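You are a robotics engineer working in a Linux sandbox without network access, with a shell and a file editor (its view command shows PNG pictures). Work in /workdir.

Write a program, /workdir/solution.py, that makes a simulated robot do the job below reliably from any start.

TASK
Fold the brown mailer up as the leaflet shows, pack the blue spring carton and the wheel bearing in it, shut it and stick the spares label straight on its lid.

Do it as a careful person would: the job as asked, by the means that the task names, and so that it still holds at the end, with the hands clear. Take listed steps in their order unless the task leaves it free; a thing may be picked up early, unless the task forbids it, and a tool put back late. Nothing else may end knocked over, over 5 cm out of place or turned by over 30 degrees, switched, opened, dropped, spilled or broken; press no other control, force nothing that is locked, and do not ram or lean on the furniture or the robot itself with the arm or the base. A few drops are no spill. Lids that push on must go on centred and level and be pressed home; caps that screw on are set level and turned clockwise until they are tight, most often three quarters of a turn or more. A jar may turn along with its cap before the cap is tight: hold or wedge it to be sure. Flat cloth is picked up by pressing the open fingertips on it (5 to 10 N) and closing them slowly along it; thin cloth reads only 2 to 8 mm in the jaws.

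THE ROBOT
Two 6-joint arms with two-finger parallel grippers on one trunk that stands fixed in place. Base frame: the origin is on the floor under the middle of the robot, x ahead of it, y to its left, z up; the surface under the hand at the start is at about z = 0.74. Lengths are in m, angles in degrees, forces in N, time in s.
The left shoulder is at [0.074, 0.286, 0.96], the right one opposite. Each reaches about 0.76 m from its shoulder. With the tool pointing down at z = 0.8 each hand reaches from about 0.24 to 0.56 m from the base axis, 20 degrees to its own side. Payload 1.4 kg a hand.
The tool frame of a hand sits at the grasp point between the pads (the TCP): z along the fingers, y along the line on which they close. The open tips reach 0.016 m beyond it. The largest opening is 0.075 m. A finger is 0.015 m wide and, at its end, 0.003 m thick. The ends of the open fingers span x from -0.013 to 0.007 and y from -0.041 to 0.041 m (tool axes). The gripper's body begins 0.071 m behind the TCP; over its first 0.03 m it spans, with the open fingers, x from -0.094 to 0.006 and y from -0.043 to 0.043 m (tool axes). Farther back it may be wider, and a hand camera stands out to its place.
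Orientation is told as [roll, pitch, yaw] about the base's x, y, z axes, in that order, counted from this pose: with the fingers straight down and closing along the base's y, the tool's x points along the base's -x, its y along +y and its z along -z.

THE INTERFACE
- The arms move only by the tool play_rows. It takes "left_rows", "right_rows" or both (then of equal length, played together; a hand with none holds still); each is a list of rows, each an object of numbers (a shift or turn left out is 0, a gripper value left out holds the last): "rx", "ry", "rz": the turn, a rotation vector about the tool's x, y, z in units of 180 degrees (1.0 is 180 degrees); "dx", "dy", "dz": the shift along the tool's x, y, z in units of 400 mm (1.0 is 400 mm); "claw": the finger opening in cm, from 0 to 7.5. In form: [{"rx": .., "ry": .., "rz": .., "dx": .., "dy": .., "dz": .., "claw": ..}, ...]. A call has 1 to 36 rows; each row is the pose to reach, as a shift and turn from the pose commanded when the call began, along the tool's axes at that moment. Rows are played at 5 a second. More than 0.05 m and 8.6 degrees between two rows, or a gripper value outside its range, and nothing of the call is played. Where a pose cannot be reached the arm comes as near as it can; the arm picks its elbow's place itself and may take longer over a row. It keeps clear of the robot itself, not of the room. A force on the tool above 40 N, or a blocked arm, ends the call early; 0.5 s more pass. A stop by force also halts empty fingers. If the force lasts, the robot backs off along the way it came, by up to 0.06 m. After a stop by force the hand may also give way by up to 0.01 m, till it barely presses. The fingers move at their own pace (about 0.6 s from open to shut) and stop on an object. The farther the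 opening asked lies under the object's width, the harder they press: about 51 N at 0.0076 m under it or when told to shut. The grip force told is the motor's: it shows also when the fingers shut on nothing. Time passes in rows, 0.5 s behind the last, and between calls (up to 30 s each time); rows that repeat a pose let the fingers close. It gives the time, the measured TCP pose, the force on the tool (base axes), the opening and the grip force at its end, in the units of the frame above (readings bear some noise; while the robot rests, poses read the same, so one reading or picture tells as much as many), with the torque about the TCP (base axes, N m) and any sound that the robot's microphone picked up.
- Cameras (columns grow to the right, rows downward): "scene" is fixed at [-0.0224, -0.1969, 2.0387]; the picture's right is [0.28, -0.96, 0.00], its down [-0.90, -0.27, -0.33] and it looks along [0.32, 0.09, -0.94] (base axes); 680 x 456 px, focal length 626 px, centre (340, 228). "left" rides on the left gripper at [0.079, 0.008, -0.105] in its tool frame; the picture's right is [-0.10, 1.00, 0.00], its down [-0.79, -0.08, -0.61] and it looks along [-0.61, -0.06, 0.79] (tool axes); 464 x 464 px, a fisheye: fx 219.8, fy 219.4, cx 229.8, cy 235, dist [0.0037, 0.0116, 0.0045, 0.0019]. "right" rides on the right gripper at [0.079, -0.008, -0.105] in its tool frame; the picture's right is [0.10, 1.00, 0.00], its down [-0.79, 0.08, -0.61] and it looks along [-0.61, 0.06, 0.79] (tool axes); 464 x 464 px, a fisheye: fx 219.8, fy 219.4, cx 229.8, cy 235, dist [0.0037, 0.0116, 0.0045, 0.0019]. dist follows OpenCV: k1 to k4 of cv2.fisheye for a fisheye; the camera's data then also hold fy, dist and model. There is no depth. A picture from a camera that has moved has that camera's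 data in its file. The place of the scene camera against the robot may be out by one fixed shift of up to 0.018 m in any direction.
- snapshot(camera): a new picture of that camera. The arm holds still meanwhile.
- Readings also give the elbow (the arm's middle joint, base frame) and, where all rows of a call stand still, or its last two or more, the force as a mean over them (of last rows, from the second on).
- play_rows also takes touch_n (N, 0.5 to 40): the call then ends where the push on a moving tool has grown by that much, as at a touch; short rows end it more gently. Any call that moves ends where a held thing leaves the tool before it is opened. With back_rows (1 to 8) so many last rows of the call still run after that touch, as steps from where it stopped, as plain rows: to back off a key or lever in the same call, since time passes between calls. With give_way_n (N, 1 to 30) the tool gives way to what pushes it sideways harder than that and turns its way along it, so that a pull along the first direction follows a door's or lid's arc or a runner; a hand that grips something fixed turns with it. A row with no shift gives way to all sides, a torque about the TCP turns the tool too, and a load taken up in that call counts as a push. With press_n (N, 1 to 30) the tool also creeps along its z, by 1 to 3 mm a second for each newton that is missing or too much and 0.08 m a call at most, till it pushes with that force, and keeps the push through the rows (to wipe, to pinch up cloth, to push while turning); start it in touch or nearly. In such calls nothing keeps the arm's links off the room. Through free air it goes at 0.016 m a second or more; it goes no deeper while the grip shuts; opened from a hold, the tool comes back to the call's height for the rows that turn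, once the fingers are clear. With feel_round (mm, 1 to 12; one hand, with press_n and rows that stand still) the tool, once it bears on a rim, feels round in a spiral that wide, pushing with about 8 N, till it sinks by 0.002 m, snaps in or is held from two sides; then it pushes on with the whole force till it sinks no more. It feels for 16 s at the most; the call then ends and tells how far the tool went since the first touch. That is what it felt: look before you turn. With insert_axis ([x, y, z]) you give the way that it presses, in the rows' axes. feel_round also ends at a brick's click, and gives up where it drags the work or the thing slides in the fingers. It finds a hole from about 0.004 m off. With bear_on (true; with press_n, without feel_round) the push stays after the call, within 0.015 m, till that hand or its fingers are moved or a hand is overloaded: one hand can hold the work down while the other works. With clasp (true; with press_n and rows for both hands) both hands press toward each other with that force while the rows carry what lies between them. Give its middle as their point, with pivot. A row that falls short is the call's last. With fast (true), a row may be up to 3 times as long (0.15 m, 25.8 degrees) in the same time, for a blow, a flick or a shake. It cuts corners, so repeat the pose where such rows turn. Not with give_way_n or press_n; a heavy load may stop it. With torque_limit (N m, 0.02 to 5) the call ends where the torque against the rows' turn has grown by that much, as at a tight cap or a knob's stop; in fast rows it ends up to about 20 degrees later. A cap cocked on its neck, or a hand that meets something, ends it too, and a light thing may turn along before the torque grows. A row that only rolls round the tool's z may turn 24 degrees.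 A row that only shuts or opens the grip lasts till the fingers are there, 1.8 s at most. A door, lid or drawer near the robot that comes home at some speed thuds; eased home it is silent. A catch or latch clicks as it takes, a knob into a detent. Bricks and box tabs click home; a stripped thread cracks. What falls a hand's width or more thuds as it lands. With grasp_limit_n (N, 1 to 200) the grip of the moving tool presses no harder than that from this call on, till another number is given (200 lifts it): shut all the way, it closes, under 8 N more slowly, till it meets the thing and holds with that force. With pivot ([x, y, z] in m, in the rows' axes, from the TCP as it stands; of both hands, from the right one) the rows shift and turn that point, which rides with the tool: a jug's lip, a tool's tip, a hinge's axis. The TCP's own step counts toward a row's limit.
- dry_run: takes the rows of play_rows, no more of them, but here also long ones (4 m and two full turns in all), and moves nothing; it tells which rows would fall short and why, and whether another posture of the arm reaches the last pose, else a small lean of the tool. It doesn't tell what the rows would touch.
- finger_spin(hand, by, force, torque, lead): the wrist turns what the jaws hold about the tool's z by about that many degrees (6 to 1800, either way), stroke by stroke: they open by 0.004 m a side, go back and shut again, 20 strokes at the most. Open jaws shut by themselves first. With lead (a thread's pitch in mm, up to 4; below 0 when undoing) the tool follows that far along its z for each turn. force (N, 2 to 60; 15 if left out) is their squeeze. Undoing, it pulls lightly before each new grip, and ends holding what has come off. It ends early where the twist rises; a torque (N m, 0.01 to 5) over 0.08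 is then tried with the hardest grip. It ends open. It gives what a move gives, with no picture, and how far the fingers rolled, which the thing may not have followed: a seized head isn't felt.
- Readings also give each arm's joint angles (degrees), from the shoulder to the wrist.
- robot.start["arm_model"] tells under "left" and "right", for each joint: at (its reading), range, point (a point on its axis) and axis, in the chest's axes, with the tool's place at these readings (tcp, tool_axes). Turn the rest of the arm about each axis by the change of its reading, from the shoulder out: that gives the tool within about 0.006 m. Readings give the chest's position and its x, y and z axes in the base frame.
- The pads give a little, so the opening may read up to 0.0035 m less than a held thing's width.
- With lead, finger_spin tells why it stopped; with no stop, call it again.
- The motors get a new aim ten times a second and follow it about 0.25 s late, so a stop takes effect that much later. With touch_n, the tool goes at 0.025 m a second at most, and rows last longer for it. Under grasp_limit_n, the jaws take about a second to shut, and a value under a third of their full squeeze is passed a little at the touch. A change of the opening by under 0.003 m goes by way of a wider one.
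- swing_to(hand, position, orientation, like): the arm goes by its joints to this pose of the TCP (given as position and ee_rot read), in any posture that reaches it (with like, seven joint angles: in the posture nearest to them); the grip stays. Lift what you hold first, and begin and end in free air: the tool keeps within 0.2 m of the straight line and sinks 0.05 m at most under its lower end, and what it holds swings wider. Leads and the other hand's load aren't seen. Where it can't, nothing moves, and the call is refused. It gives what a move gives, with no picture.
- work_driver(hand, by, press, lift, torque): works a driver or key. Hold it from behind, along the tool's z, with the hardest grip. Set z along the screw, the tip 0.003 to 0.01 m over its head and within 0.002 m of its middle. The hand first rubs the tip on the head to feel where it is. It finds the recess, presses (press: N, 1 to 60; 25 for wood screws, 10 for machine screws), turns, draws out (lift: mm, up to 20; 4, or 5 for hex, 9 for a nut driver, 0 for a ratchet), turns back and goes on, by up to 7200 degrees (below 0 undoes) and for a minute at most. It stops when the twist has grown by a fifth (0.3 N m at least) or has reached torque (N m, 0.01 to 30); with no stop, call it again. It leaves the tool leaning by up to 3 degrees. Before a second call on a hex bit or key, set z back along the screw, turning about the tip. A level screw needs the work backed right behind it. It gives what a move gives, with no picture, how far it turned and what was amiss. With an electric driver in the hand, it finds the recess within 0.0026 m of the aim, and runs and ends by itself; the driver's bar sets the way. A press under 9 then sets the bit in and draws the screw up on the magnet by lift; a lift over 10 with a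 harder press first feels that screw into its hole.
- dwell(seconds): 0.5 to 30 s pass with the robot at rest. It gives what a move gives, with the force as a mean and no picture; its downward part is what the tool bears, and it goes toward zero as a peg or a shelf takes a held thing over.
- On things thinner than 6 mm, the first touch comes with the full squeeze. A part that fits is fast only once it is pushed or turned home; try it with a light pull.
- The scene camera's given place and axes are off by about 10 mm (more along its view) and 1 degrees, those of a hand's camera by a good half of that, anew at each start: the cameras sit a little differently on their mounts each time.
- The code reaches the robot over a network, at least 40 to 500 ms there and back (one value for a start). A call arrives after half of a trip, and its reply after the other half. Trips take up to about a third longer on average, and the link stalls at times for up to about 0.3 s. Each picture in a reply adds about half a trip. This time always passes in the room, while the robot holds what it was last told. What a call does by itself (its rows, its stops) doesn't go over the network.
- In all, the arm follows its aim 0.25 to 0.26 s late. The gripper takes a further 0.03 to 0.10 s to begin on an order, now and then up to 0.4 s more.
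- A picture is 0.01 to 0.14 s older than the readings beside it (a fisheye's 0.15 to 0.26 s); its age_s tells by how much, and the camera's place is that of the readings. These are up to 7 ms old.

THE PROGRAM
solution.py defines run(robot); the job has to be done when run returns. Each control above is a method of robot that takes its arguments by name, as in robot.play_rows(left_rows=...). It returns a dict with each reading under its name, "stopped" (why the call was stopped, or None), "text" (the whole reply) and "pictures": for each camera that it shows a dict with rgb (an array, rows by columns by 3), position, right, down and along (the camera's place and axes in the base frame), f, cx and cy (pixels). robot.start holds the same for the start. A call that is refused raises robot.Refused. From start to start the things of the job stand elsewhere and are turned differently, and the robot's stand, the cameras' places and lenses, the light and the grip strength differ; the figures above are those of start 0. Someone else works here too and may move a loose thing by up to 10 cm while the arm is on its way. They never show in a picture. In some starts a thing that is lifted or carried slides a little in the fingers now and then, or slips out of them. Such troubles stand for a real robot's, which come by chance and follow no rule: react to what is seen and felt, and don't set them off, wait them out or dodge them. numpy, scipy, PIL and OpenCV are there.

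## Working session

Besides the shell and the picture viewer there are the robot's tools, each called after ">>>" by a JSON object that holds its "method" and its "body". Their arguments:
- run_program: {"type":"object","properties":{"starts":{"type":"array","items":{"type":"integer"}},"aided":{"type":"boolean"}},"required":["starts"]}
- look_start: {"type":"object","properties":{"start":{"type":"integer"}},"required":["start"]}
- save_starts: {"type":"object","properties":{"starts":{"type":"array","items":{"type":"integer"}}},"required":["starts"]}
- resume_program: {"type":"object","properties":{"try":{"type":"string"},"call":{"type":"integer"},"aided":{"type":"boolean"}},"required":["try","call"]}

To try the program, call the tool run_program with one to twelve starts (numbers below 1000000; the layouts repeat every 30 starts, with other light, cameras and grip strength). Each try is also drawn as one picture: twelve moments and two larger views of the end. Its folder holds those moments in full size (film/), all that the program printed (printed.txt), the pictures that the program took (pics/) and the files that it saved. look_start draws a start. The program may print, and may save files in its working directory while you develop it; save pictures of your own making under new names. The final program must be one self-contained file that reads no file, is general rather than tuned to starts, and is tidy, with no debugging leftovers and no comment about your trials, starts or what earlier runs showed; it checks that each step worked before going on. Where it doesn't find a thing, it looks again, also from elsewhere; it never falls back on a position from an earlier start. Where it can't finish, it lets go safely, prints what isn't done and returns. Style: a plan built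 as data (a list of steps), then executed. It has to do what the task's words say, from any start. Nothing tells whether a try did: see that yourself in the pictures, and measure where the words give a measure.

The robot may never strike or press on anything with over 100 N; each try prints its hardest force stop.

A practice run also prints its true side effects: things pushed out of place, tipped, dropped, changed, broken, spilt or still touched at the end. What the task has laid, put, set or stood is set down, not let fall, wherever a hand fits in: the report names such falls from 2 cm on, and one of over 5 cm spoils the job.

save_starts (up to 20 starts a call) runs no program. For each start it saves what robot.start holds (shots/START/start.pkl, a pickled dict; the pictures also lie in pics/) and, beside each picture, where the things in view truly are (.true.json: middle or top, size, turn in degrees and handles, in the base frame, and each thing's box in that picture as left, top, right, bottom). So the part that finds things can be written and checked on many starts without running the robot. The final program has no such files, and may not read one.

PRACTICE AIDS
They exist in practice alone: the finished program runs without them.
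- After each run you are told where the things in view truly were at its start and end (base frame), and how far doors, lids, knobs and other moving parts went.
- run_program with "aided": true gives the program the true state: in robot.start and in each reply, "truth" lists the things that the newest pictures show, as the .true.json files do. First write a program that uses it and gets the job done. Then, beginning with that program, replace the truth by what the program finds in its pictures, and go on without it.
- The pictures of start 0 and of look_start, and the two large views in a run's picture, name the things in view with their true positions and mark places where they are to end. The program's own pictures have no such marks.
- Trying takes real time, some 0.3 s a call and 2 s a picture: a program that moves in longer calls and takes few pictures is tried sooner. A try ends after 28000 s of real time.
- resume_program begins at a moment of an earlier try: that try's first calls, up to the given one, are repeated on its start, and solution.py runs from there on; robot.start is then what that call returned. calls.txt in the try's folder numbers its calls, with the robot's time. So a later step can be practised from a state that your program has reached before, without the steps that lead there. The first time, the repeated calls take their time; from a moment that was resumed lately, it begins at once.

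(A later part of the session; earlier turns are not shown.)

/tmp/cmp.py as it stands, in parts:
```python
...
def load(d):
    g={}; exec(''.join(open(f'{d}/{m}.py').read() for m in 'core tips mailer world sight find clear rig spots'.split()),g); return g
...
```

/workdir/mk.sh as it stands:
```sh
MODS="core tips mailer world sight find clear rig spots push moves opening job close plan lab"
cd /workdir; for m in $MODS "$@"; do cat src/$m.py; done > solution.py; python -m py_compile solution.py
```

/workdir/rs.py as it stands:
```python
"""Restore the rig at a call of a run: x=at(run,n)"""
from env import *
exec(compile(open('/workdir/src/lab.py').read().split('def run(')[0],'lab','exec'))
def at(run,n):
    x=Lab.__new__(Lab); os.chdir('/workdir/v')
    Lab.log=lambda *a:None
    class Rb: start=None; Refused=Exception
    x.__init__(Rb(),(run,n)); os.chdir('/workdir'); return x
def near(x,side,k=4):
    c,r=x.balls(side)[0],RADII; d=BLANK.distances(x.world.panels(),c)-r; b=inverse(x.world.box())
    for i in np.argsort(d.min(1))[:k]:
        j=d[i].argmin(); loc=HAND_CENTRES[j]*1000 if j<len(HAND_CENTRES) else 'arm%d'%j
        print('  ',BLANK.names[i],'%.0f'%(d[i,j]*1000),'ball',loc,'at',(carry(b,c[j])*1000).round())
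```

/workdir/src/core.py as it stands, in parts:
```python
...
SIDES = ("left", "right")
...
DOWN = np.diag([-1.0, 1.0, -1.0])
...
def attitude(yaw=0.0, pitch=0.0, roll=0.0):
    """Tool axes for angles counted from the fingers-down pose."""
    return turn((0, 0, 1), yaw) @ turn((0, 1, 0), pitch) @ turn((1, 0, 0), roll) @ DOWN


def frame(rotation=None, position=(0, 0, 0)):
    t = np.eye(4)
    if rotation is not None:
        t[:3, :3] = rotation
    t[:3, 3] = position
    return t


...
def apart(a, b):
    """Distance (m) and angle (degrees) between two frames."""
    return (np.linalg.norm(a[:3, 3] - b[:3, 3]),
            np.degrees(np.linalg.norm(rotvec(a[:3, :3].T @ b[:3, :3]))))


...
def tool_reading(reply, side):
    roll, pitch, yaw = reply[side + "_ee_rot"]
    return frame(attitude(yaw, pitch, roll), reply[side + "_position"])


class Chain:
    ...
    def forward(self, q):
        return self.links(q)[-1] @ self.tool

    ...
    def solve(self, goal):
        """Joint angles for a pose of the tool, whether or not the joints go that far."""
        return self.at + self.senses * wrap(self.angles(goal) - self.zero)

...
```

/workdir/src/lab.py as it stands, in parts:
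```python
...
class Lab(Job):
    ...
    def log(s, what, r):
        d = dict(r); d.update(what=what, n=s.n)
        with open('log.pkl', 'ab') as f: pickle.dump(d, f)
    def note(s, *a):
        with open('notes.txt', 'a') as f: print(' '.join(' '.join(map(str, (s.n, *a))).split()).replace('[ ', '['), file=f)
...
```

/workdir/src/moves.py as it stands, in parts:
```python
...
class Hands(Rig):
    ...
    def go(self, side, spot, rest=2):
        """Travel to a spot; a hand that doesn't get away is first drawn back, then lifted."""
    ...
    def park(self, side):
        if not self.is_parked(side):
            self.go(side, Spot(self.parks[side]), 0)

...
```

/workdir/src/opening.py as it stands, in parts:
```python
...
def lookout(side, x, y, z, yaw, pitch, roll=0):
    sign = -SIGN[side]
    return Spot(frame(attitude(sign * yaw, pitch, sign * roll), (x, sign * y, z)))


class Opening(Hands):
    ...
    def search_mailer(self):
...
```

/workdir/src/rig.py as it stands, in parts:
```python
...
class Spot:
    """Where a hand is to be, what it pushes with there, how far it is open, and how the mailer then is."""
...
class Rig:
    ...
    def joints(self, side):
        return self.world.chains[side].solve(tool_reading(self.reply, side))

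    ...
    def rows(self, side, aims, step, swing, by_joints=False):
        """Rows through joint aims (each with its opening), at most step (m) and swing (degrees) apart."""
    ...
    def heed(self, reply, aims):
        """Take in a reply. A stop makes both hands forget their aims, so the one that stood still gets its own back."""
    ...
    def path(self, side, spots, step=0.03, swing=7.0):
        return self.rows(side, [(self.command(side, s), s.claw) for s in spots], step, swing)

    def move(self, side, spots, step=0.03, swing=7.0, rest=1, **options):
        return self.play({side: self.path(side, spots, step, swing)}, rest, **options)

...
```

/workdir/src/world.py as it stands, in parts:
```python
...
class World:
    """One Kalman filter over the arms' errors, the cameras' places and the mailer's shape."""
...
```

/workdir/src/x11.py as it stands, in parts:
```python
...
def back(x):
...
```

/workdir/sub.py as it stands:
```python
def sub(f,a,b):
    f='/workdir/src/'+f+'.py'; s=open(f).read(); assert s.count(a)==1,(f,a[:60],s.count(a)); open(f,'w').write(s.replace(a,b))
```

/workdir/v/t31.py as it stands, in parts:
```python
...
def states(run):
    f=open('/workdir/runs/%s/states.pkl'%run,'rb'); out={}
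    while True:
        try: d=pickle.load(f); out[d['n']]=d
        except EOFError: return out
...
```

```bash
cd /workdir && cat > v/t78.py <<'E'
import sys,pickle; sys.path.insert(0,'/workdir')
from rs import *
np.set_printoptions(precision=1,suppress=True,linewidth=170)
run=sys.argv[1]; ns=eval(sys.argv[2]); first=load(run)[0]; w=World(first)
f=open('runs/%s/states.pkl'%run,'rb')
while True:
    try: d=pickle.load(f)
    except EOFError: break
    if d['n'] in ns:
        o=[]
        for s in SIDES:
            q=w.chains[s].solve(tool_reading(d['reply'],s)); a=d['aim'][s]
            o.append('%s dq %s dp %s'%(s[0],a-q,(w.chains[s].forward(a)[:3,3]-w.chains[s].forward(q)[:3,3])*1000))
        print(d['n'],*o)
E
python v/t78.py 073_start337 "[200,230,240,244,245,246,247,248,249,250,255,260,262,265,270,280,290,300,320,340,355,360,363,366,377,378,381]"; awk '$1>=238 && $1<=268' runs/073_start337/notes.txt | cut -c1-170; python - <<'E'
from rs import *
for r in load('073_start337'):
    if r['n'] in (247,): print(r['text'][:900])
E
```

```text
200 l dq [ 0.4  1.5  1.5  0.6 -0.5 -0.3] dp [ -8.6   0.9 -23.2] r dq [ 0.1 -0.3 -0.1  0.3  0.1 -0. ] dp [-0.7  0.6  1.9]
230 l dq [-0.4  3.1  2.2  5.3  1.7  1.9] dp [-23.2   4.3 -45.3] r dq [-0.2  0.   0.2  0.9  0.8  0.2] dp [-0.2 -6.5 -1.8]
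240 l dq [-0.6  3.1  2.2  4.8  2.3  2.4] dp [-20.5   6.8 -44.4] r dq [-0.1  0.8  0.3  1.4  0.6 -0.4] dp [-4.5 -9.5 -8.7]
244 l dq [-0.5  3.1  2.2  4.7  2.4  2.4] dp [-20.5   6.5 -44.5] r dq [-0.1 -0.1  0.5 -1.  -0.4 -0.1] dp [0.7 0.6 0. ]
245 l dq [-0.5  3.   2.2  4.7  2.5  2.4] dp [-20.6   6.4 -44.6] r dq [-0.   1.1  0.1 -1.  -0.2  0.2] dp [-0.7 -0.  -6.3]
246 l dq [-0.6  3.   2.2  4.6  2.4  2.4] dp [-20.2   6.7 -44.2] r dq [-0.   3.5  1.6  8.   1.  -1.6] dp [-29.2 -30.8 -65. ]
247 l dq [0. 0. 0. 0. 0. 0.] dp [0. 0. 0.] r dq [0. 0. 0. 0. 0. 0.] dp [0. 0. 0.]
248 l dq [-0.4  2.8  2.1  5.5  2.   1.4] dp [-23.    4.7 -43.8] r dq [ 0.  -0.   0.  -1.5  0.   0.1] dp [2.3 2.3 5.7]
249 l dq [-0.5  2.8  2.1  5.6  1.8  1. ] dp [-23.6   4.6 -44. ] r dq [-0.2 -1.   0.2 -2.6 -0.   0.2] dp [ 6.3  3.8 16.5]
250 l dq [-0.5  2.8  2.1  5.6  1.8  1. ] dp [-23.6   4.6 -44. ] r dq [-0.2 -1.   0.2 -2.6 -0.   0.2] dp [ 6.3  3.8 16.5]
255 l dq [-0.3  2.4  2.2  5.9  2.2  1.1] dp [-24.7   4.3 -43.6] r dq [ 0.  -0.2 -0.1 -3.4 -0.6  0.7] dp [ 6.   8.2 14.4]
260 l dq [-0.3  2.4  2.2  6.   2.2  1.1] dp [-24.5   4.3 -43.5] r dq [ 0.1 -1.   0.5 -2.1 -0.   0.2] dp [4.5 7.8 8.1]
262 l dq [-0.3  2.4  2.1  6.   2.2  1.1] dp [-24.4   4.3 -43.4] r dq [-0.2 -2.   1.7 -1.6 -0.1 -0.4] dp [ 3.1  0.9 10.4]
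265 l dq [-0.5  2.4  2.2  5.9  2.1  1.1] dp [-24.3   5.  -43.2] r dq [-1.1  0.7  2.6  5.3  0.2 -0.8] dp [-18.5 -38.1 -19.8]
270 l dq [-0.4  2.5  1.9  6.2  1.9  0.9] dp [-24.4   4.2 -42.5] r dq [-0.3 -1.5  0.   0.2  0.4  0.1] dp [ 5.1  0.1 13. ]
280 l dq [-0.3  2.5  1.9  5.9  2.2  0.7] dp [-23.1   4.  -41.9] r dq [ 0.1 -0.4  0.5 -0.4  0.1 -0.1] dp [-0.7  0.3  1.3]
290 l dq [ 0.   0.9  0.2  1.  -0.6  0.7] dp [-4.1 -1.9 -7.8] r dq [ 0.1 -0.6  0.5 -0.7 -0.3  0.2] dp [-0.7  1.8  3.7]
300 l dq [ 0.1 -0.2  0.2 -2.  -1.6 -0.8] dp [8.7 1.  0.8] r dq [ 0.1  2.   1.5  3.5 -0.3 -0.3] dp [-25.6 -17.5 -27.4]
320 l dq [-0.  -0.8  0.  -1.8 -1.7 -0.8] dp [8.6 0.8 4.9] r dq [ 0.4  0.2  0.2  0.9 -0.5  0.3] dp [-6.7  1.3 -4. ]
340 l dq [-1.1  2.6  1.6  3.5  2.7 -1.7] dp [-24.4  32.4 -25.5] r dq [ 0.4  2.1  1.7  4.3 -1.8 -0.5] dp [-33.3 -15.  -30.8]
355 l dq [-0.2  0.1  0.2 -3.5 -0.3 -1.2] dp [10.2 -2.8  5.6] r dq [ 0.3  1.7  1.5  3.7 -1.4  0. ] dp [-27.  -15.1 -24.7]
360 l dq [ 1.1  2.2 -1.3 -3.  -1.4  0.9] dp [19.5 -0.2 -2. ] r dq [ 0.5 -0.   0.1 -0.1 -0.4  0.2] dp [ 2.5  3.2 -0. ]
363 l dq [ 1.2  2.3 -1.9 -2.1 -1.4  1.2] dp [19.9 -1.6 -2.7] r dq [ 0.5 -0.1  0.1 -0.1 -0.4  0.2] dp [ 2.4  3.2 -0.1]
366 l dq [-0.4  0.7 -0.1 -4.6  0.3 -1.6] dp [16.5 -2.3  3.8] r dq [ 0.5 -0.1  0.2 -0.1 -0.4  0.2] dp [ 2.3  3.3 -0.2]
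377 l dq [ 0.2 -0.1  1.1 -3.2 -2.1 -0.6] dp [11.4 -0.5 -3.3] r dq [ 0.4 -0.   0.1 -0.1 -0.4  0.1] dp [ 2.1  3.2 -0.5]
378 l dq [ 1.   1.3 -1.5 -2.1 -1.6  0.6] dp [19.  -5.8  0.9] r dq [ 0.4 -0.   0.1 -0.1 -0.4  0.2] dp [ 2.2  3.3 -0.5]
381 l dq [ 1.2  1.7 -2.7 -1.  -0.8  1. ] dp [20.5 -4.8  1.2] r dq [ 0.4 -0.   0.2 -0.1 -0.4  0.1] dp [ 2.1  3.3 -0.6]
238 pinch_s R[85 -2 19]g11/5F[-1 0 0] riw=108 tilt3
239 pinch_s R[88 -7 12]g11/5F[-3 0 8] tilt2
240 pinch_s R[88 -6 13]g17/1F[-2 1 0] tilt3
241 roll_si R[90 -4 17]g34/0F[-7 2 -2] tilt3
242 roll_si R[91 -15 49]g34/0F[2 0 0] tilt3
243 roll_si R[88 -13 81]g34/0F[-4 1 0] tilt3
244 look r 136 0.93 7 [5 -2 -1] dbox -7 2 1.3 tf-8 rwt+10 riw-10
244 ## t582 click the right wall's tabs home
245 press_w R[72 0 78]g0/40F[0 0 2] tilt3
246 press_w R[71 -2 65]g0/40F[0 -1 7] tilt3
247 !! stopped in the arm was blocked; the commanded pose is now the measured
248 heed L[-43 28 194]g2/58F[1 -1 9] bw=90 tf=45 box 447 157 -99 tilt3
248 press_w R[68 -1 71]g0/40F[0 -1 0] tilt3
249 press_w R[77 -7 72]g0/39F[0 0 -1] tilt3
250 look r 176 0.95 22 [5 -13 -8] dbox -16 4 0.1 tf-4 rwt+10 riw-8
251 hold_do L[-43 40 196]g2/58F[3 -2 8] bw=86 l=2 tf=48 riw=107 tilt3
253 look r 167 0.95 5 [3 -2 -5] dbox -16 6 0.4 tf-4 rwt+10 riw-8
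254 hold_do L[-40 24 194]g2/58F[1 2 8] bw=88 l=7 tf=45 tilt3
255 straddl R[89 -7 56]g74/0F[1 -1 1] tilt3
256 straddl R[92 -6 56]g74/0F[-2 0 0] tilt3
257 straddl R[87 -18 30]g60/0F[1 -1 -1] tilt3
258 roll_si R[79 -8 31]g52/0F[-1 1 0] tilt3
259 roll_si R[79 -8 20]g46/0F[2 0 1] tilt3
260 roll_si R[79 -7 12]g40/0F[1 -1 1] tilt3
261 pinch_s R[83 -6 13]g34/1F[-2 1 0] tilt3
262 pinch_s R[86 -7 13]g27/0F[-6 3 1] tilt3
263 pinch_s R[88 -7 13]g21/0F[-2 0 0] tilt3
264 pinch_s R[92 -6 14]g9/42F[-4 1 0] riw=110 tilt3
265 pinch_s R[95 -8 10]g9/41F[-6 2 4] box 449 157 -98 tilt3
266 pinch_s R[97 -9 10]g14/2F[-3 0 4] rwt=73 riw=107 tilt3
267 pinch_s R[94 -7 14]g14/0F[-1 0 -1] tilt3
268 !! stopped in the held thing left the tool; the commanded pose is now the
t: 597.9
left_position: [0.4659, 0.2044, 0.9525]
left_ee_rot: [-53.8, 16.1, 63.6]
left_contact_force: [0.7, -0.2, -0.8]
left_wrist_torque: [0.07, -0.03, -0.06]
left_finger_gap: 0.0023
left_gripper_force: 57.8
left_joint angles: [-4.7, 6.9, 0.0, 129.7, -3.5, 56.2, 82.1]
left_elbow: [0.1116, 0.3039, 1.2201]
right_position: [0.4224, 0.0838, 0.8337]
right_ee_rot: [62.2, -17.2, -38.4]
right_contact_force: [0.9, 0.1, -0.7]
right_wrist_torque: [0.09, -0.05, 0.0]
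right_finger_gap: 0.0003
right_gripper_force: 40.4
right_joint angles: [41.9, 38.3, 0.0, 123.3, -45.2, 89.2, 70.3]
right_elbow: [0.1974, -0.1768, 1.1687]
right joints allow a turn about the tool's z of: [40.0, -190.0]
chest position: [-0.0001, 0.0001, 0.9601]
chest axes: [[1.0, 0.0, 0.0], [0.0, 1.0, 0.0], [0.0, 0.0, 1.0]]
stops so far: 1
stopped in row 36 (right hand): the arm was blocked; the commanded pose is now the measured one
```

```bash
cd /workdir; grep -n '!!' runs/073_start337/notes.txt; python - <<'E'
from rs import *
for r in load('073_start337'):
    if r['n'] in (245,246,247,248,249,267,268,269,270): print(r['n'],r['what'],r['t'],r['left_position'],r['left_ee_rot'],r['left_contact_force'],r['left_joint angles'],r['stopped'])
E
sed -n '/^24[6-9] /p' runs/073_start337/calls.txt | cut -c1-250; grep -c '!!' runs/07[23]_start*/notes.txt
```

```text
272:247 !! stopped in the arm was blocked; the commanded pose is now the measured
293:268 !! stopped in the held thing left the tool; the commanded pose is now the
301:275 !! stopped in the held thing left the tool; the commanded pose is now the
245 play_rows 584.8 [0.4637, 0.2078, 0.9466] [-51.6, 17.3, 65.6] [-0.6, -1.9, 6.4] [-5.0, 7.0, 0.0, 129.7, -1.7, 57.0, 83.0] None
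246 play_rows 589.6 [0.4633, 0.2075, 0.9462] [-51.5, 17.3, 65.6] [-0.5, -3.5, 6.4] [-5.0, 7.0, 0.0, 129.8, -1.7, 57.0, 83.0] None
247 play_rows 597.9 [0.4659, 0.2044, 0.9525] [-53.8, 16.1, 63.6] [0.7, -0.2, -0.8] [-4.7, 6.9, 0.0, 129.7, -3.5, 56.2, 82.1] stopped in row 36 (right hand): the arm was blocked; the commanded pose is now the measured one
248 play_rows 599.1 [0.4661, 0.2095, 0.9458] [-51.6, 17.6, 66.6] [-1.4, -1.3, 9.2] [-5.2, 7.3, 0.0, 129.9, -2.4, 57.4, 83.9] None
249 play_rows 601.0 [0.4667, 0.2096, 0.946] [-51.6, 17.7, 66.9] [-1.1, -1.6, 10.0] [-5.1, 7.3, 0.0, 129.9, -2.7, 57.5, 84.3] None
267 play_rows 628.9 [0.4673, 0.2096, 0.9453] [-51.8, 17.8, 66.7] [0.9, -0.9, 7.8] [-5.2, 7.6, 0.0, 129.8, -3.0, 57.2, 84.2] None
268 play_rows 630.9 [0.4709, 0.2074, 0.9527] [-54.3, 16.8, 64.8] [-0.6, 1.2, 0.3] [-5.1, 7.5, 0.0, 129.7, -5.1, 56.3, 83.7] stopped in row 6 (right hand): the held thing left the tool; the commanded pose is now the measured one
269 play_rows 632.1 [0.4676, 0.21, 0.9446] [-51.7, 17.7, 67.0] [2.1, 0.7, 7.7] [-5.2, 7.6, 0.0, 130.0, -3.2, 57.5, 84.5] None
270 play_rows 634.4 [0.4675, 0.21, 0.9445] [-51.7, 17.8, 67.0] [0.1, 0.4, 7.9] [-5.2, 7.6, 0.0, 130.0, -3.2, 57.5, 84.4] None
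246 589.6 s play_rows
247 597.9 s play_rows
248 599.1 s play_rows
249 601.0 s play_rows
runs/072_start300/notes.txt:7
runs/072_start301/notes.txt:2
runs/072_start303/notes.txt:5
runs/072_start305/notes.txt:2
runs/072_start306/notes.txt:3
runs/072_start309/notes.txt:1
runs/072_start310/notes.txt:4
runs/072_start313/notes.txt:0
runs/072_start315/notes.txt:2
runs/072_start317/notes.txt:3
runs/072_start323/notes.txt:4
runs/072_start324/notes.txt:0
runs/073_start332/notes.txt:5
runs/073_start337/notes.txt:3
runs/073_start338/notes.txt:4
runs/073_start339/notes.txt:4
runs/073_start341/notes.txt:6
runs/073_start342/notes.txt:0
runs/073_start344/notes.txt:2
runs/073_start346/notes.txt:3
runs/073_start349/notes.txt:7
runs/073_start350/notes.txt:5
runs/073_start352/notes.txt:2
runs/073_start355/notes.txt:0
```

```bash
cd /workdir && cat > v/t79.py <<'E'
import sys,pickle,glob,re; sys.path.insert(0,'/workdir')
from rs import *
np.set_printoptions(precision=1,suppress=True,linewidth=170)
for d in sorted(glob.glob('runs/07[23]_start*')):
    if not os.path.isdir(d): continue
    run=d[5:]; w=World(pickle.load(open(d+'/log.pkl','rb'))); f=open(d+'/states.pkl','rb'); rows={s:[] for s in SIDES}; stops=[]
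    while True:
        try: s_=pickle.load(f)
        except EOFError: break
        if s_['reply']['stopped'] and (not stops or stops[-1][0]!=s_['n']): stops.append((s_['n'],s_['reply']['stopped'][:14]))
        if s_['n']<20 or 'left_position' not in s_['reply']: continue
        for s in SIDES:
            T=tool_reading(s_['reply'],s); A=w.chains[s].forward(s_['aim'][s])
            if abs(T[1,3])>0.47 and T[2,3]>0.94: rows[s].append((s_['n'],*np.multiply(apart(T,A),(1000,1))))
    o=[]
    for s in SIDES:
        a=np.array(rows[s]); k=stops[0][0] if stops else 1e9
        o.append(s[0]+' before %s after %s'%(np.median(a[a[:,0]<k,1:],0) if (a[:,0]<k).any() else '-',np.median(a[a[:,0]>stops[-1][0],1:],0) if stops and (a[:,0]>stops[-1][0]).any() else '-'))
    print(run,*o,stops,flush=True)
E
time python v/t79.py
```

```text
072_start300 l before [2.1 0.6] after [4.1 0.5] r before [1.5 0.4] after [1.4 0.2] [(228, 'stopped in row'), (229, 'stopped in row'), (287, 'stopped in row'), (296, 'stopped in row'), (298, 'stopped in row'), (302, 'stopped in row'), (322, 'stopped in row')]
072_start301 l before [1.6 0.5] after [6.1 0.9] r before [1.2 0.2] after [4.1 1.2] [(199, 'stopped in row'), (260, 'stopped in row')]
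072_start303 l before [3.  0.2] after [5.3 2.2] r before [2.9 0.3] after [9.1 1.9] [(251, 'stopped in row'), (256, 'stopped in row'), (257, 'stopped in row'), (317, 'stopped in row'), (321, 'stopped in row')]
072_start305 l before [1.2 0.5] after [6.4 1.3] r before [1.6 0.3] after [4.6 1.6] [(255, 'stopped in row'), (377, 'stopped in row')]
072_start306 l before [2.5 0.5] after [3.3 0.5] r before [3.1 0.3] after [3.1 0.5] [(207, 'stopped in row'), (208, 'stopped in row'), (209, 'stopped in row')]
072_start309 l before [3.1 0.4] after [8.7 1. ] r before [2.6 0.4] after [4.4 1.5] [(285, 'stopped in row')]
072_start310 l before [2.8 0.4] after [3.5 0.3] r before [2.  0.4] after [5.1 1.1] [(213, 'stopped in row'), (272, 'stopped in row'), (279, 'stopped in row'), (283, 'stopped in row')]
072_start313 l before [3.8 0.4] after - r before [5.3 0.4] after - []
072_start315 l before [3.6 0.3] after [4.4 0.6] r before [3.4 0.2] after [6.3 1. ] [(229, 'stopped in row'), (292, 'stopped in row')]
072_start317 l before [2.9 0.5] after [4.7 0.5] r before [2.6 0.2] after [5.7 1.2] [(215, 'stopped in row'), (224, 'stopped in row'), (283, 'stopped in row')]
072_start323 l before [2.9 0.5] after [4.8 0.1] r before [3.6 0.2] after [6.5 0.9] [(279, 'stopped in row'), (291, 'stopped in row'), (419, 'stopped in row'), (420, 'stopped in row'), (421, 'stopped in row')]
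072_start324 l before [2.9 0.2] after - r before [1.5 0.4] after - []
073_start332 l before [4.3 0.4] after [4.6 1.3] r before [1.  0.3] after [2.  1.5] [(291, 'stopped in row'), (292, 'stopped in row'), (293, 'stopped in row'), (296, 'stopped in row'), (427, 'stopped in row')]
073_start337 l before [2.5 0.3] after [9.9 3.2] r before [1.6 0.2] after [3.9 0.6] [(247, 'stopped in row'), (268, 'stopped in row'), (275, 'stopped in row')]
073_start338 l before [2.4 0.5] after [2.3 0.3] r before [3.7 0.2] after [3.3 0.5] [(296, 'stopped in row'), (297, 'stopped in row'), (298, 'stopped in row'), (301, 'stopped in row')]
073_start339 l before [2.5 0.5] after [3.1 0.4] r before [3.6 0.6] after [1.1 0.4] [(262, 'stopped in row'), (412, 'stopped in row'), (418, 'stopped in row'), (419, 'stopped in row'), (420, 'stopped in row')]
073_start341 l before [2.3 0.4] after [3.3 0.4] r before [1.1 0.2] after [4.2 1.7] [(219, 'stopped in row'), (220, 'stopped in row'), (221, 'stopped in row'), (222, 'stopped in row'), (282, 'stopped in row'), (284, 'stopped in row')]
073_start342 l before [6.7 0.3] after - r before [2.6 0.3] after - []
073_start344 l before [3.6 0.3] after [5.4 1.6] r before [2.3 0.3] after [3.1 0.5] [(238, 'stopped in row'), (239, 'stopped in row')]
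073_start346 l before [4.4 0.5] after [4.4 0.5] r before [3.9 0.1] after [7.1 1.2] [(274, 'stopped in row'), (282, 'stopped in row'), (286, 'stopped in row')]
073_start349 l before - after [3.4 2. ] r before [2.9 0.3] after [4.2 0.5] [(22, 'stopped in row'), (256, 'stopped in row'), (257, 'stopped in row'), (315, 'stopped in row'), (316, 'stopped in row'), (343, 'stopped in row'), (468, 'stopped in row')]
073_start350 l before [4.9 0.8] after [6.3 1.8] r before [2.9 0.3] after [4.7 0.4] [(210, 'stopped in row'), (219, 'stopped in row'), (224, 'stopped in row'), (226, 'stopped in row'), (227, 'stopped in row')]
073_start352 l before [2.  0.6] after [2.5 0.5] r before [2.1 0.2] after [3.  1.5] [(234, 'stopped in row'), (291, 'stopped in row')]
073_start355 l before [3.3 0.7] after - r before [1.6 0.4] after - []
real	0m5.170s
user	0m4.976s
sys	0m0.233s
```

```bash
cd /workdir && sed -n 1,175p src/core.py; cat src/z8.py
```

```text
from collections import namedtuple
from contextlib import contextmanager, suppress
from copy import copy
from functools import cache
from itertools import chain, cycle, product

import cv2
import numpy as np
from scipy.ndimage import gaussian_filter, grey_closing, map_coordinates
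from scipy.spatial import ConvexHull
from scipy.spatial.distance import cdist
from scipy.spatial.transform import Rotation

SIDES = ("left", "right")
SIGN = {"left": -1, "right": 1}
DOWN = np.diag([-1.0, 1.0, -1.0])
UP = np.array([0.0, 0.0, 1.0])
TABLE = 0.74
TIP = 0.016


# ---------------------------------------------------------------- geometry

def unit(v):
    v = np.asarray(v, float)
    return v / np.linalg.norm(v)


def turn(axis, degrees):
    """Rotation matrix about a unit axis."""
    x, y, z = axis
    k = np.array([[0, -z, y], [z, 0, -x], [-y, x, 0]])
    a = np.radians(degrees)
    return np.eye(3) + np.sin(a) * k + (1 - np.cos(a)) * k @ k


def attitude(yaw=0.0, pitch=0.0, roll=0.0):
    """Tool axes for angles counted from the fingers-down pose."""
    return turn((0, 0, 1), yaw) @ turn((0, 1, 0), pitch) @ turn((1, 0, 0), roll) @ DOWN


def frame(rotation=None, position=(0, 0, 0)):
    t = np.eye(4)
    if rotation is not None:
        t[:3, :3] = rotation
    t[:3, 3] = position
    return t


def inverse(t):
    return frame(t[:3, :3].T, -t[:3, :3].T @ t[:3, 3])


def carry(t, points):
    return np.asarray(points, float) @ t[:3, :3].T + t[:3, 3]


def about(axis, point, degrees):
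    r = turn(axis, degrees)
    return frame(r, np.asarray(point) - r @ point)


def placed(x, y, yaw):
    return frame(turn(UP, yaw), (x, y, TABLE))


def heading(t):
    return np.degrees(np.arctan2(t[1, 0], t[0, 0]))


def cos_sin(degrees):
    return np.cos(np.radians(degrees)), np.sin(np.radians(degrees))


def steps(first, last, most):
    return np.linspace(first, last, int(np.ceil(abs(last - first) / most)) + 1)


def rotvec(rotation):
    return Rotation.from_matrix(rotation).as_rotvec()


def nudge(v):
    """Frame of a shift v[:3] and a rotation vector v[3:]."""
    return frame(Rotation.from_rotvec(v[3:6]).as_matrix(), v[:3])


def blend(a, b, share):
    w = rotvec(a[:3, :3].T @ b[:3, :3])
    return frame(a[:3, :3] @ Rotation.from_rotvec(w * share).as_matrix(),
                 a[:3, 3] + share * (b[:3, 3] - a[:3, 3]))


def apart(a, b):
    """Distance (m) and angle (degrees) between two frames."""
    return (np.linalg.norm(a[:3, 3] - b[:3, 3]),
            np.degrees(np.linalg.norm(rotvec(a[:3, :3].T @ b[:3, :3]))))


def wrap(degrees):
    return (degrees + 180.0) % 360.0 - 180.0


# -------------------------------------------------------------- kinematics

def tool_reading(reply, side):
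    roll, pitch, yaw = reply[side + "_ee_rot"]
    return frame(attitude(yaw, pitch, roll), reply[side + "_position"])


class Chain:
    """One arm's six joints, from the model that the robot gives at the start."""

    def __init__(self, start, side):
        model = start["arm_model"][side]
        keep = [i for i, a in enumerate(model["axis"]) if np.linalg.norm(a) > 0.5]
        self.keep = keep
        self.at = np.array(model["at"])[keep]
        self.limits = np.array(model["range"])[keep]
        self.axes = [unit(model["axis"][i]) for i in keep]
        chest = np.array(start["chest position"])
        self.points = [np.array(model["point"][i]) + chest for i in keep]
        u, _, v = np.linalg.svd(np.array(model["tool_axes"]).T)
        self.tool = frame(u @ v, np.array(model["tcp"]) + chest)
        wrist = self.points[5] + self.axes[5] * ((self.points[4] - self.points[5]) @ self.axes[5])
        self.wrist = carry(inverse(self.tool), wrist)
        out = unit((wrist - self.points[0]) * (1, 1, 0))
        plane = np.array([((p - self.points[0]) @ out, p[2]) for p in (*self.points[1:4], wrist)])
        self.shoulder, self.lengths = plane[0], np.linalg.norm(np.diff(plane, axis=0), axis=1)
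        self.zero = self.angles(self.tool)
        self.senses = np.sign(wrap(self.angles(self.forward(self.at + 2.0)) - self.zero))

    def links(self, q):
        t, out = np.eye(4), []
        for axis, point, angle in zip(self.axes, self.points, q - self.at):
            t = t @ about(axis, point, angle)
            out.append(t)
        return out

    def forward(self, q):
        return self.links(q)[-1] @ self.tool

    def jacobian(self, q):
        links = self.links(q)
        tool = links[-1] @ self.tool
        axes = np.array([t[:3, :3] @ a for t, a in zip(links, self.axes)])
        points = np.array([carry(t, p) for t, p in zip(links, self.points)])
        return tool, np.hstack([np.cross(axes, tool[:3, 3] - points), axes]).T

    def weight_torque(self, q):
        """The torque of the arm's own weight about each joint (N m)."""
        links = self.links(q)
        points = np.array([carry(t, p) for t, p in zip(links, self.points)])
        axes = np.array([t[:3, :3] @ a for t, a in zip(links, self.axes)])
        centres = np.array([points[0], *(points[1:4] + points[2:5]) / 2, points[5],
                            carry(links[-1] @ self.tool, (-0.04, 0, -0.085))])
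        masses = np.array([0.0, 1.47, 0.98, 0.47, 0.4, 0.55])
        moments = np.cumsum((centres * masses[:, None])[::-1], 0)[::-1]
        levers = moments - points * np.cumsum(masses[::-1])[::-1, None]
        return -9.81 * (levers[:, 1] * axes[:, 0] - levers[:, 0] * axes[:, 1])

    def angles(self, tool):
        """The six angles that make up a posture, each from a zero of its own (degrees)."""
        wrist = carry(tool, self.wrist)
        bearing = np.arctan2(*(wrist - self.points[0])[1::-1])
        out = np.array([np.cos(bearing), np.sin(bearing), 0.0])
        across, fingers = np.cross(UP, out), tool[:3, 2]
        dip = np.arctan2(-fingers[2], fingers @ out)
        upper, fore, last = self.lengths
        reach = (wrist - self.points[0]) @ out - self.shoulder[0] - last * np.cos(dip)
        rise = wrist[2] - self.shoulder[1] + last * np.sin(dip)
        bend = np.arccos(np.clip((reach ** 2 + rise ** 2 - upper ** 2 - fore ** 2) / (2 * upper * fore), -1, 1))
        lift = -np.arctan2(rise, reach) - np.arctan2(fore * np.sin(bend), upper + fore * np.cos(bend))
        swivel = np.sin(dip) * out + np.cos(dip) * UP
        roll = np.arctan2(swivel @ tool[:3, 1], -swivel @ tool[:3, 0])
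def job(x):
    execute(x, PLAN[:1])
    del SHOVES[1:]
    x.label_room = lambda least: (0.01, '')
    x.turn_feeder()
    x.look('scene'); x.note(x.truth.get('spares label')); x.note([t for n,t in x.truth.items() if 'feeder' in n])
```

```bash
cd /workdir && python - <<'E'
from sub import sub
sub('rig','''        """Take in a reply. A stop makes both hands forget their aims, so the one that stood still gets its own back."""
        still = {s: q for s, q in self.aim.items() if s not in aims}
        short = [s for s in SIDES if reply["stopped"] or any(k.startswith(s + " hand out of reach") for k in reply)]
        self.reply, self.clicks = reply, self.clicks + reply.get("heard", "").count("click")
        self.aim.update({**aims, **{s: self.joints(s) for s in short}})
''','''        """Take in a reply. A stop makes each hand aim at where it then is, so one that holds the mailer gets its own aim back."""
        still, before = {s: q for s, q in self.aim.items() if s not in aims}, {s: self.joints(s) for s in SIDES}
        short = [s for s in SIDES if reply["stopped"] or any(k.startswith(s + " hand out of reach") for k in reply)]
        self.reply, self.clicks = reply, self.clicks + reply.get("heard", "").count("click")
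        self.aim.update({**aims, **{s: before[s] if s in still else self.joints(s) for s in short}})
        self.adrift.update(short)
''')
sub('rig','''    def dwell(self, seconds):
''','''    def anchor(self, side):
        """Tell a hand in free air its aim outright: rows are relative, and after a stop their origin is known only roughly."""
        pose = self.world.chains[side].forward(self.aim[side])
        angles = Rotation.from_matrix(pose[:3, :3] @ DOWN).as_euler("xyz", degrees=True)
        with suppress(self.robot.Refused):
            reply = self.robot.swing_to(hand=side, position=pose[:3, 3].tolist(), orientation=angles.tolist(),
                                        like=list(self.reply[side + "_joint angles"]))
            self.adrift.discard(side)
            self.heed(reply, {side: self.aim[side]})

    def dwell(self, seconds):
''')
sub('rig','''        self.finished, self.places = set(), {}
''','''        self.finished, self.adrift, self.places = set(), set(), {}
''')
sub('lab',"{'finished': set(), 'places': {},","{'finished': set(), 'adrift': set(), 'places': {},")
sub('lab',"'finished', 'places', 'clicks'","'finished', 'adrift', 'places', 'clicks'")
E
cat > src/z9.py <<'E'
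def job(x):
    def rep(tag):
        x.note(tag,'t%.1f'%x.reply['t'],*['%s dq %s %s F%s'%(s[0],(x.aim[s]-x.joints(s)).round(1),np.round(np.multiply(apart(x.world.chains[s].forward(x.aim[s]),tool_reading(x.reply,s)),(1000,1)),1),x.reply[s+'_contact_force']) for s in SIDES])
    def anc(s):
        x.adrift.add(s); x.anchor(s); rep('anchor '+str(x.adrift)); x.note(x.reply['text'][-260:].replace('\n',' | '))
    for s in SIDES: x.park(s)
    x.search_mailer(); x.dwell(0.5); rep('parked')
    anc(L); x.dwell(0.5); rep('dwell')
    A,B=lookout(L,0.36,0.36,0.9,10,-15),lookout(L,0.42,0.25,0.84,-30,-45,30)
    x.go(L,A); rep('A'); x.go(L,B); rep('B')
    x.aim[L]=x.aim[L]+[1,1,-1,3,2,1]
    x.go(L,A); rep('A wrong'); anc(L); x.go(L,B); rep('B'); x.go(L,A); rep('A')
    P=Spot(frame(attitude(0,-20),(0.36,-0.2,0.80)),claw=0); x.go(R,P); rep('P')
    x.move(R,[Spot(frame(attitude(0,-20),(0.36,-0.2,0.755)),force=(0,0,-7))],0.005,rest=3); rep('press')
    x.aim[L]=x.aim[L]-[1,1,-1,3,2,1]
    x.go(L,B); rep('B wrong'); anc(L); x.dwell(0.5); rep('dwell')
    x.move(R,[P]); rep('P'); anc(R)
    C=lookout(L,0.45,0.2,0.95,-60,15,-55); x.go(L,C); rep('C'); anc(L); x.dwell(0.5); rep('dwell')
E
sh mk.sh z9
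```

```text
(no output)
```

>>> {"method": "run_program", "body": {"starts": [7], "aided": true}}

```text
start 7: the program ran to its end; ended at 41 s after 23 calls; force stops 0; side effects: none; picture: runs/074_start7/film.png
truly, at the start (base frame, m): brown mailer middle [0.351, -0.006, 0.741], turned -97.0 degrees; blue spring carton middle [0.571, 0.159, 0.749], turned 171.0 degrees; brown mailer inside top [0.355, -0.006, 0.743], turned -97.0 degrees; wheel bearing middle [0.435, 0.274, 0.748], turned -52.0 degrees; spares label middle [0.488, -0.368, 0.815], turned -75.0 degrees; brown mailer right outer wall middle [0.336, -0.128, 0.741], turned to -0.0 degrees (shut 90.0, open 0.0); brown mailer left inner wall middle [0.374, 0.181, 0.741], turned to 0.0 degrees (shut 90.0, open 0.0); brown mailer right wall top middle [0.332, -0.161, 0.741], turned to 0.0 degrees (shut 90.0, open 0.0); brown mailer left wall top middle [0.37, 0.149, 0.741], turned to 0.0 degrees (shut 90.0, open 0.0); brown mailer right front ear middle [0.253, -0.11, 0.741], turned to -0.0 degrees (shut 90.0, open 0.0); brown mailer right inner wall middle [0.328, -0.193, 0.741], turned to 0.0 degrees (shut 90.0, open 0.0); brown mailer left outer wall middle [0.366, 0.116, 0.741], turned to -0.0 degrees (shut 90.0, open 0.0); brown mailer left front ear middle [0.281, 0.118, 0.741], turned to -0.0 degrees (shut 90.0, open 0.0); brown mailer right back ear middle [0.421, -0.13, 0.741], turned to 0.0 degrees (shut 90.0, open 0.0); brown mailer left back ear middle [0.449, 0.098, 0.741], turned to 0.0 degrees (shut 90.0, open 0.0); brown mailer front wall middle [0.266, 0.004, 0.741], turned to 0.0 degrees (shut 90.0, open 0.0)
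truly, at the end (base frame, m): brown mailer middle [0.351, -0.006, 0.742], turned -97.0 degrees; blue spring carton middle [0.571, 0.159, 0.749], turned 171.0 degrees; brown mailer inside top [0.355, -0.006, 0.743], turned -97.0 degrees; wheel bearing middle [0.435, 0.274, 0.748], turned -52.0 degrees; spares label middle [0.488, -0.368, 0.815], turned -75.0 degrees; brown mailer right inner wall middle [0.328, -0.193, 0.742], turned to 0.0 degrees (shut 90.0, open 0.0); brown mailer right wall top middle [0.332, -0.161, 0.742], turned to -0.0 degrees (shut 90.0, open 0.0); brown mailer right outer wall middle [0.336, -0.128, 0.742], turned to -0.0 degrees (shut 90.0, open 0.0); brown mailer right back ear middle [0.421, -0.13, 0.742], turned to -0.0 degrees (shut 90.0, open 0.0); brown mailer left lid wing middle [0.533, 0.076, 0.742], turned to 0.0 degrees (shut 90.0, open 0.0); brown mailer left back ear middle [0.449, 0.098, 0.741], turned to 0.0 degrees (shut 90.0, open 0.0); brown mailer right front ear middle [0.253, -0.11, 0.742], turned to -0.0 degrees (shut 90.0, open 0.0); brown mailer right lid wing middle [0.509, -0.129, 0.742], turned to 0.0 degrees (shut 90.0, open 0.0); brown mailer left inner wall middle [0.374, 0.181, 0.742], turned to -0.0 degrees (shut 90.0, open 0.0); brown mailer left wall top middle [0.37, 0.149, 0.742], turned to -0.0 degrees (shut 90.0, open 0.0); brown mailer left outer wall middle [0.366, 0.116, 0.742], turned to 0.0 degrees (shut 90.0, open 0.0)
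truly, parts that move: brown mailer right outer wall turns from 90 (shut) to 0 (open) degrees: -0 at the start, -0 to -0 on the way, -0 at the end; brown mailer left inner wall turns from 90 (shut) to 0 (open) degrees: 0 at the start, 0 to 0 on the way, -0 at the end; brown mailer right wall top turns from 90 (shut) to 0 (open) degrees: 0 at the start, 0 to 0 on the way, -0 at the end; brown mailer left wall top turns from 90 (shut) to 0 (open) degrees: 0 at the start, 0 to 0 on the way, -0 at the end; brown mailer right front ear turns from 90 (shut) to 0 (open) degrees: -0 at the start, -0 to -0 on the way, -0 at the end; brown mailer right inner wall turns from 90 (shut) to 0 (open) degrees: 0 at the start, 0 to 0 on the way, 0 at the end; brown mailer left outer wall turns from 90 (shut) to 0 (open) degrees: -0 at the start, -0 to -0 on the way, 0 at the end; brown mailer left front ear turns from 90 (shut) to 0 (open) degrees: -0 at the start, -0 to -0 on the way, -0 at the end
```

```bash
cd /workdir && cut -c1-330 runs/074_start7/notes.txt
```

```text
4 dwell box 351 -6 -97
4 parked t6.9 l dq [0.1 -0.1 -0.9 0.6 -0.1 0.1] [5.3 0.5] F[0.9, -0.6, -0.1] r dq [-0. 0.5 -0.6 -0.1 -0.2 -0.2] [3.5 0.4] F[0.8, 0.8, -0.4]
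5 anchor set() t7.8 l dq [-0. -0.1 -0.2 0.1 -0.1 0.1] [1.5 0.2] F[-2.2, -1.8, -1.8] r dq [-0. 0.5 -0.6 -0.1 -0.2 -0.2] [3.5 0.4] F[-1.0, -0.3, 0.8]
5 0.02, 0.03] | right_finger_gap: 0.0748 | right_gripper_force: 0.1 | right_joint angles: [-36.6, 9.1, 0.0, 98.6, 57.4, 91.0, 3.5] | right_elbow: [0.1088, -0.3353, 1.2216] | chest position: [0.0, -0.0, 0.96] | chest axes: [[1.0, 0.0, 0.0], [0.0, 1.0, 0.0], [0.0, 0.0, 1.0]]
6 dwell
6 dwell t9.0 l dq [0. -0.1 -0.2 0.1 -0.1 0.1] [1.6 0.2] F[-0.6, -0.2, -0.3] r dq [-0. 0.5 -0.6 -0.1 -0.2 -0.2] [3.5 0.4] F[0.3, 0.4, 0.1]
7 A t10.9 l dq [0.3 -0.2 -0.1 -0. 0.2 -0.1] [1.8 0.5] F[1.5, -1.0, 0.8] r dq [-0. 0.6 -0.7 -0. -0.2 -0.2] [3.4 0.3] F[0.8, 0.3, 0.1]
8 B t13.4 l dq [0.4 0.4 0.6 -1.1 0.4 -0.3] [3.3 0.5] F[-0.9, 1.0, 1.1] r dq [-0. 0.6 -0.7 -0. -0.2 -0.2] [3.4 0.3] F[0.7, -0.1, -0.1]
9 A wrong t15.8 l dq [1.1 0.3 -0.8 2.1 2.3 1.9] [4.9 2.7] F[0.0, -0.5, -0.9] r dq [-0. 0.5 -0.7 -0. -0.2 -0.2] [3.3 0.3] F[0.4, 0.8, 0.5]
10 anchor set() t16.7 l dq [0.1 0.3 -0.6 0.6 -0. 0.2] [1.7 0.3] F[-0.7, -0.1, 0.4] r dq [-0. 0.5 -0.7 -0. -0.2 -0.2] [3.3 0.3] F[-0.1, 0.1, 0.0]
10 , 0.0, 0.02] | right_finger_gap: 0.0748 | right_gripper_force: 0.0 | right_joint angles: [-36.6, 9.1, 0.0, 98.6, 57.4, 91.0, 3.5] | right_elbow: [0.1082, -0.3372, 1.2184] | chest position: [0.0, -0.0, 0.96] | chest axes: [[1.0, 0.0, 0.0], [0.0, 1.0, 0.0], [0.0, 0.0, 1.0]]
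11 B t19.2 l dq [-0. 0.4 0.2 -0.7 -0.1 -0.4] [1.5 0.4] F[-1.2, 1.1, 1.2] r dq [-0. 0.6 -0.7 -0. -0.2 -0.2] [3.4 0.3] F[0.5, 0.4, -0.4]
12 A t21.8 l dq [-0.2 0.2 -0.6 0.1 -0.1 0. ] [3.2 0.3] F[0.8, 0.8, -0.8] r dq [-0. 0.6 -0.7 -0. -0.2 -0.2] [3.4 0.3] F[-0.4, 0.1, -0.5]
13 P t24.7 l dq [-0.2 0.2 -0.6 0.1 -0.1 0. ] [3.2 0.3] F[-0.1, 0.3, 0.2] r dq [0.8 0.5 0.1 -0.4 0.4 0.6] [4.5 0.2] F[1.2, -0.1, 0.5]
14 job R[193 17 2]g0/45F[1 -2 16]
14 press t28.6 l dq [-0.2 0.2 -0.6 0.1 -0.1 0. ] [3.1 0.3] F[0.0, 0.9, -0.9] r dq [-0.1 3. 0.6 -2.4 -0.3 0. ] [16.4 1.2] F[-2.3, 0.2, 14.6]
15 B wrong t30.9 l dq [-0.9 0.3 0.8 -5.2 -0.8 -1.6] [12.1 3.5] F[-0.1, -0.4, 0.8] r dq [-0.1 3. 0.6 -2.4 -0.3 0. ] [16.4 1.2] F[-2.6, -0.3, 15.1]
16 anchor set() t31.8 l dq [-0.3 0.1 0.2 -0.1 -0.5 -0.3] [2.4 0.4] F[-0.6, -0.8, 0.3] r dq [-0.1 3. 0.6 -2.4 -0.3 0. ] [16.4 1.2] F[-1.7, -1.3, 14.3]
16 finger_gap: 0.0 | right_gripper_force: 44.8 | right_joint angles: [19.4, 23.0, 0.0, 133.7, 7.2, 96.5, 18.2] | right_elbow: [0.1756, -0.2591, 1.2032] | chest position: [-0.0002, 0.0001, 0.96] | chest axes: [[1.0, 0.0, 0.0002], [0.0, 1.0, -0.0001], [-0.0002, 0.0001, 1.0]]
17 dwell
17 dwell t33.0 l dq [-0.3 0.1 0.1 -0. -0.4 -0.2] [2. 0.4] F[-0.4, -0.1, 0.7] r dq [-0.1 3. 0.6 -2.4 -0.3 0. ] [16.4 1.2] F[-2.2, -1.1, 15.1]
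18 job R[188 29 41]g0/44F[0 -1 -2]
18 P t34.5 l dq [-0.3 0.1 0.1 0. -0.4 -0.2] [1.9 0.4] F[0.9, 0.4, -0.1] r dq [0.1 -0.1 -0.3 0. 0. 0.1] [3.4 0.4] F[-0.6, -0.1, -1.7]
19 anchor set() t35.4 l dq [-0.3 0.1 0.1 0. -0.4 -0.2] [1.9 0.4] F[-0.2, -0.4, 0.3] r dq [0.1 -0.2 -0.2 0.1 0. 0.1] [1.8 0.2] F[-0.3, 0.2, -0.4]
19 -0.04, 0.04] | right_finger_gap: 0.0 | right_gripper_force: 44.4 | right_joint angles: [19.3, 16.3, 0.0, 130.9, 13.9, 96.5, 18.2] | right_elbow: [0.1474, -0.2648, 1.2155] | chest position: [0.0, -0.0, 0.96] | chest axes: [[1.0, 0.0, 0.0], [0.0, 1.0, 0.0], [0.0, 0.0, 1.0]]
20 C t38.6 l dq [-0.1 2. -4.7 2.4 -0.2 -0.4] [2.9 0.5] F[-0.1, -0.2, -0.7] r dq [0.1 -0.2 -0.1 0.1 0. 0.1] [1.6 0.2] F[-0.9, -0.7, 0.2]
21 anchor set() t39.5 l dq [-0.1 1.7 -4.1 2.1 -0.2 -0.3] [2.8 0.5] F[0.2, -0.2, 0.0] r dq [0.1 -0.2 -0.1 0.1 0. 0.1] [1.6 0.2] F[0.7, -0.1, -0.2]
21 -0.01, 0.04] | right_finger_gap: 0.0 | right_gripper_force: 44.7 | right_joint angles: [19.3, 16.2, 0.0, 130.9, 13.9, 96.5, 18.2] | right_elbow: [0.1474, -0.2648, 1.2155] | chest position: [0.0, -0.0, 0.96] | chest axes: [[1.0, 0.0, 0.0], [0.0, 1.0, 0.0], [0.0, 0.0, 1.0]]
22 dwell
22 dwell t40.6 l dq [-0.1 1.7 -4.1 2.1 -0.2 -0.3] [2.8 0.5] F[-0.1, -0.5, 0.9] r dq [0.1 -0.2 -0.1 0. 0. 0.1] [1.5 0.2] F[-1.0, 0.1, -0.3]
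23 look s 215 0.94 0 dbox 3 -5 -0.4
23 end
23 label true [326. 179. 13.] 21.8
```

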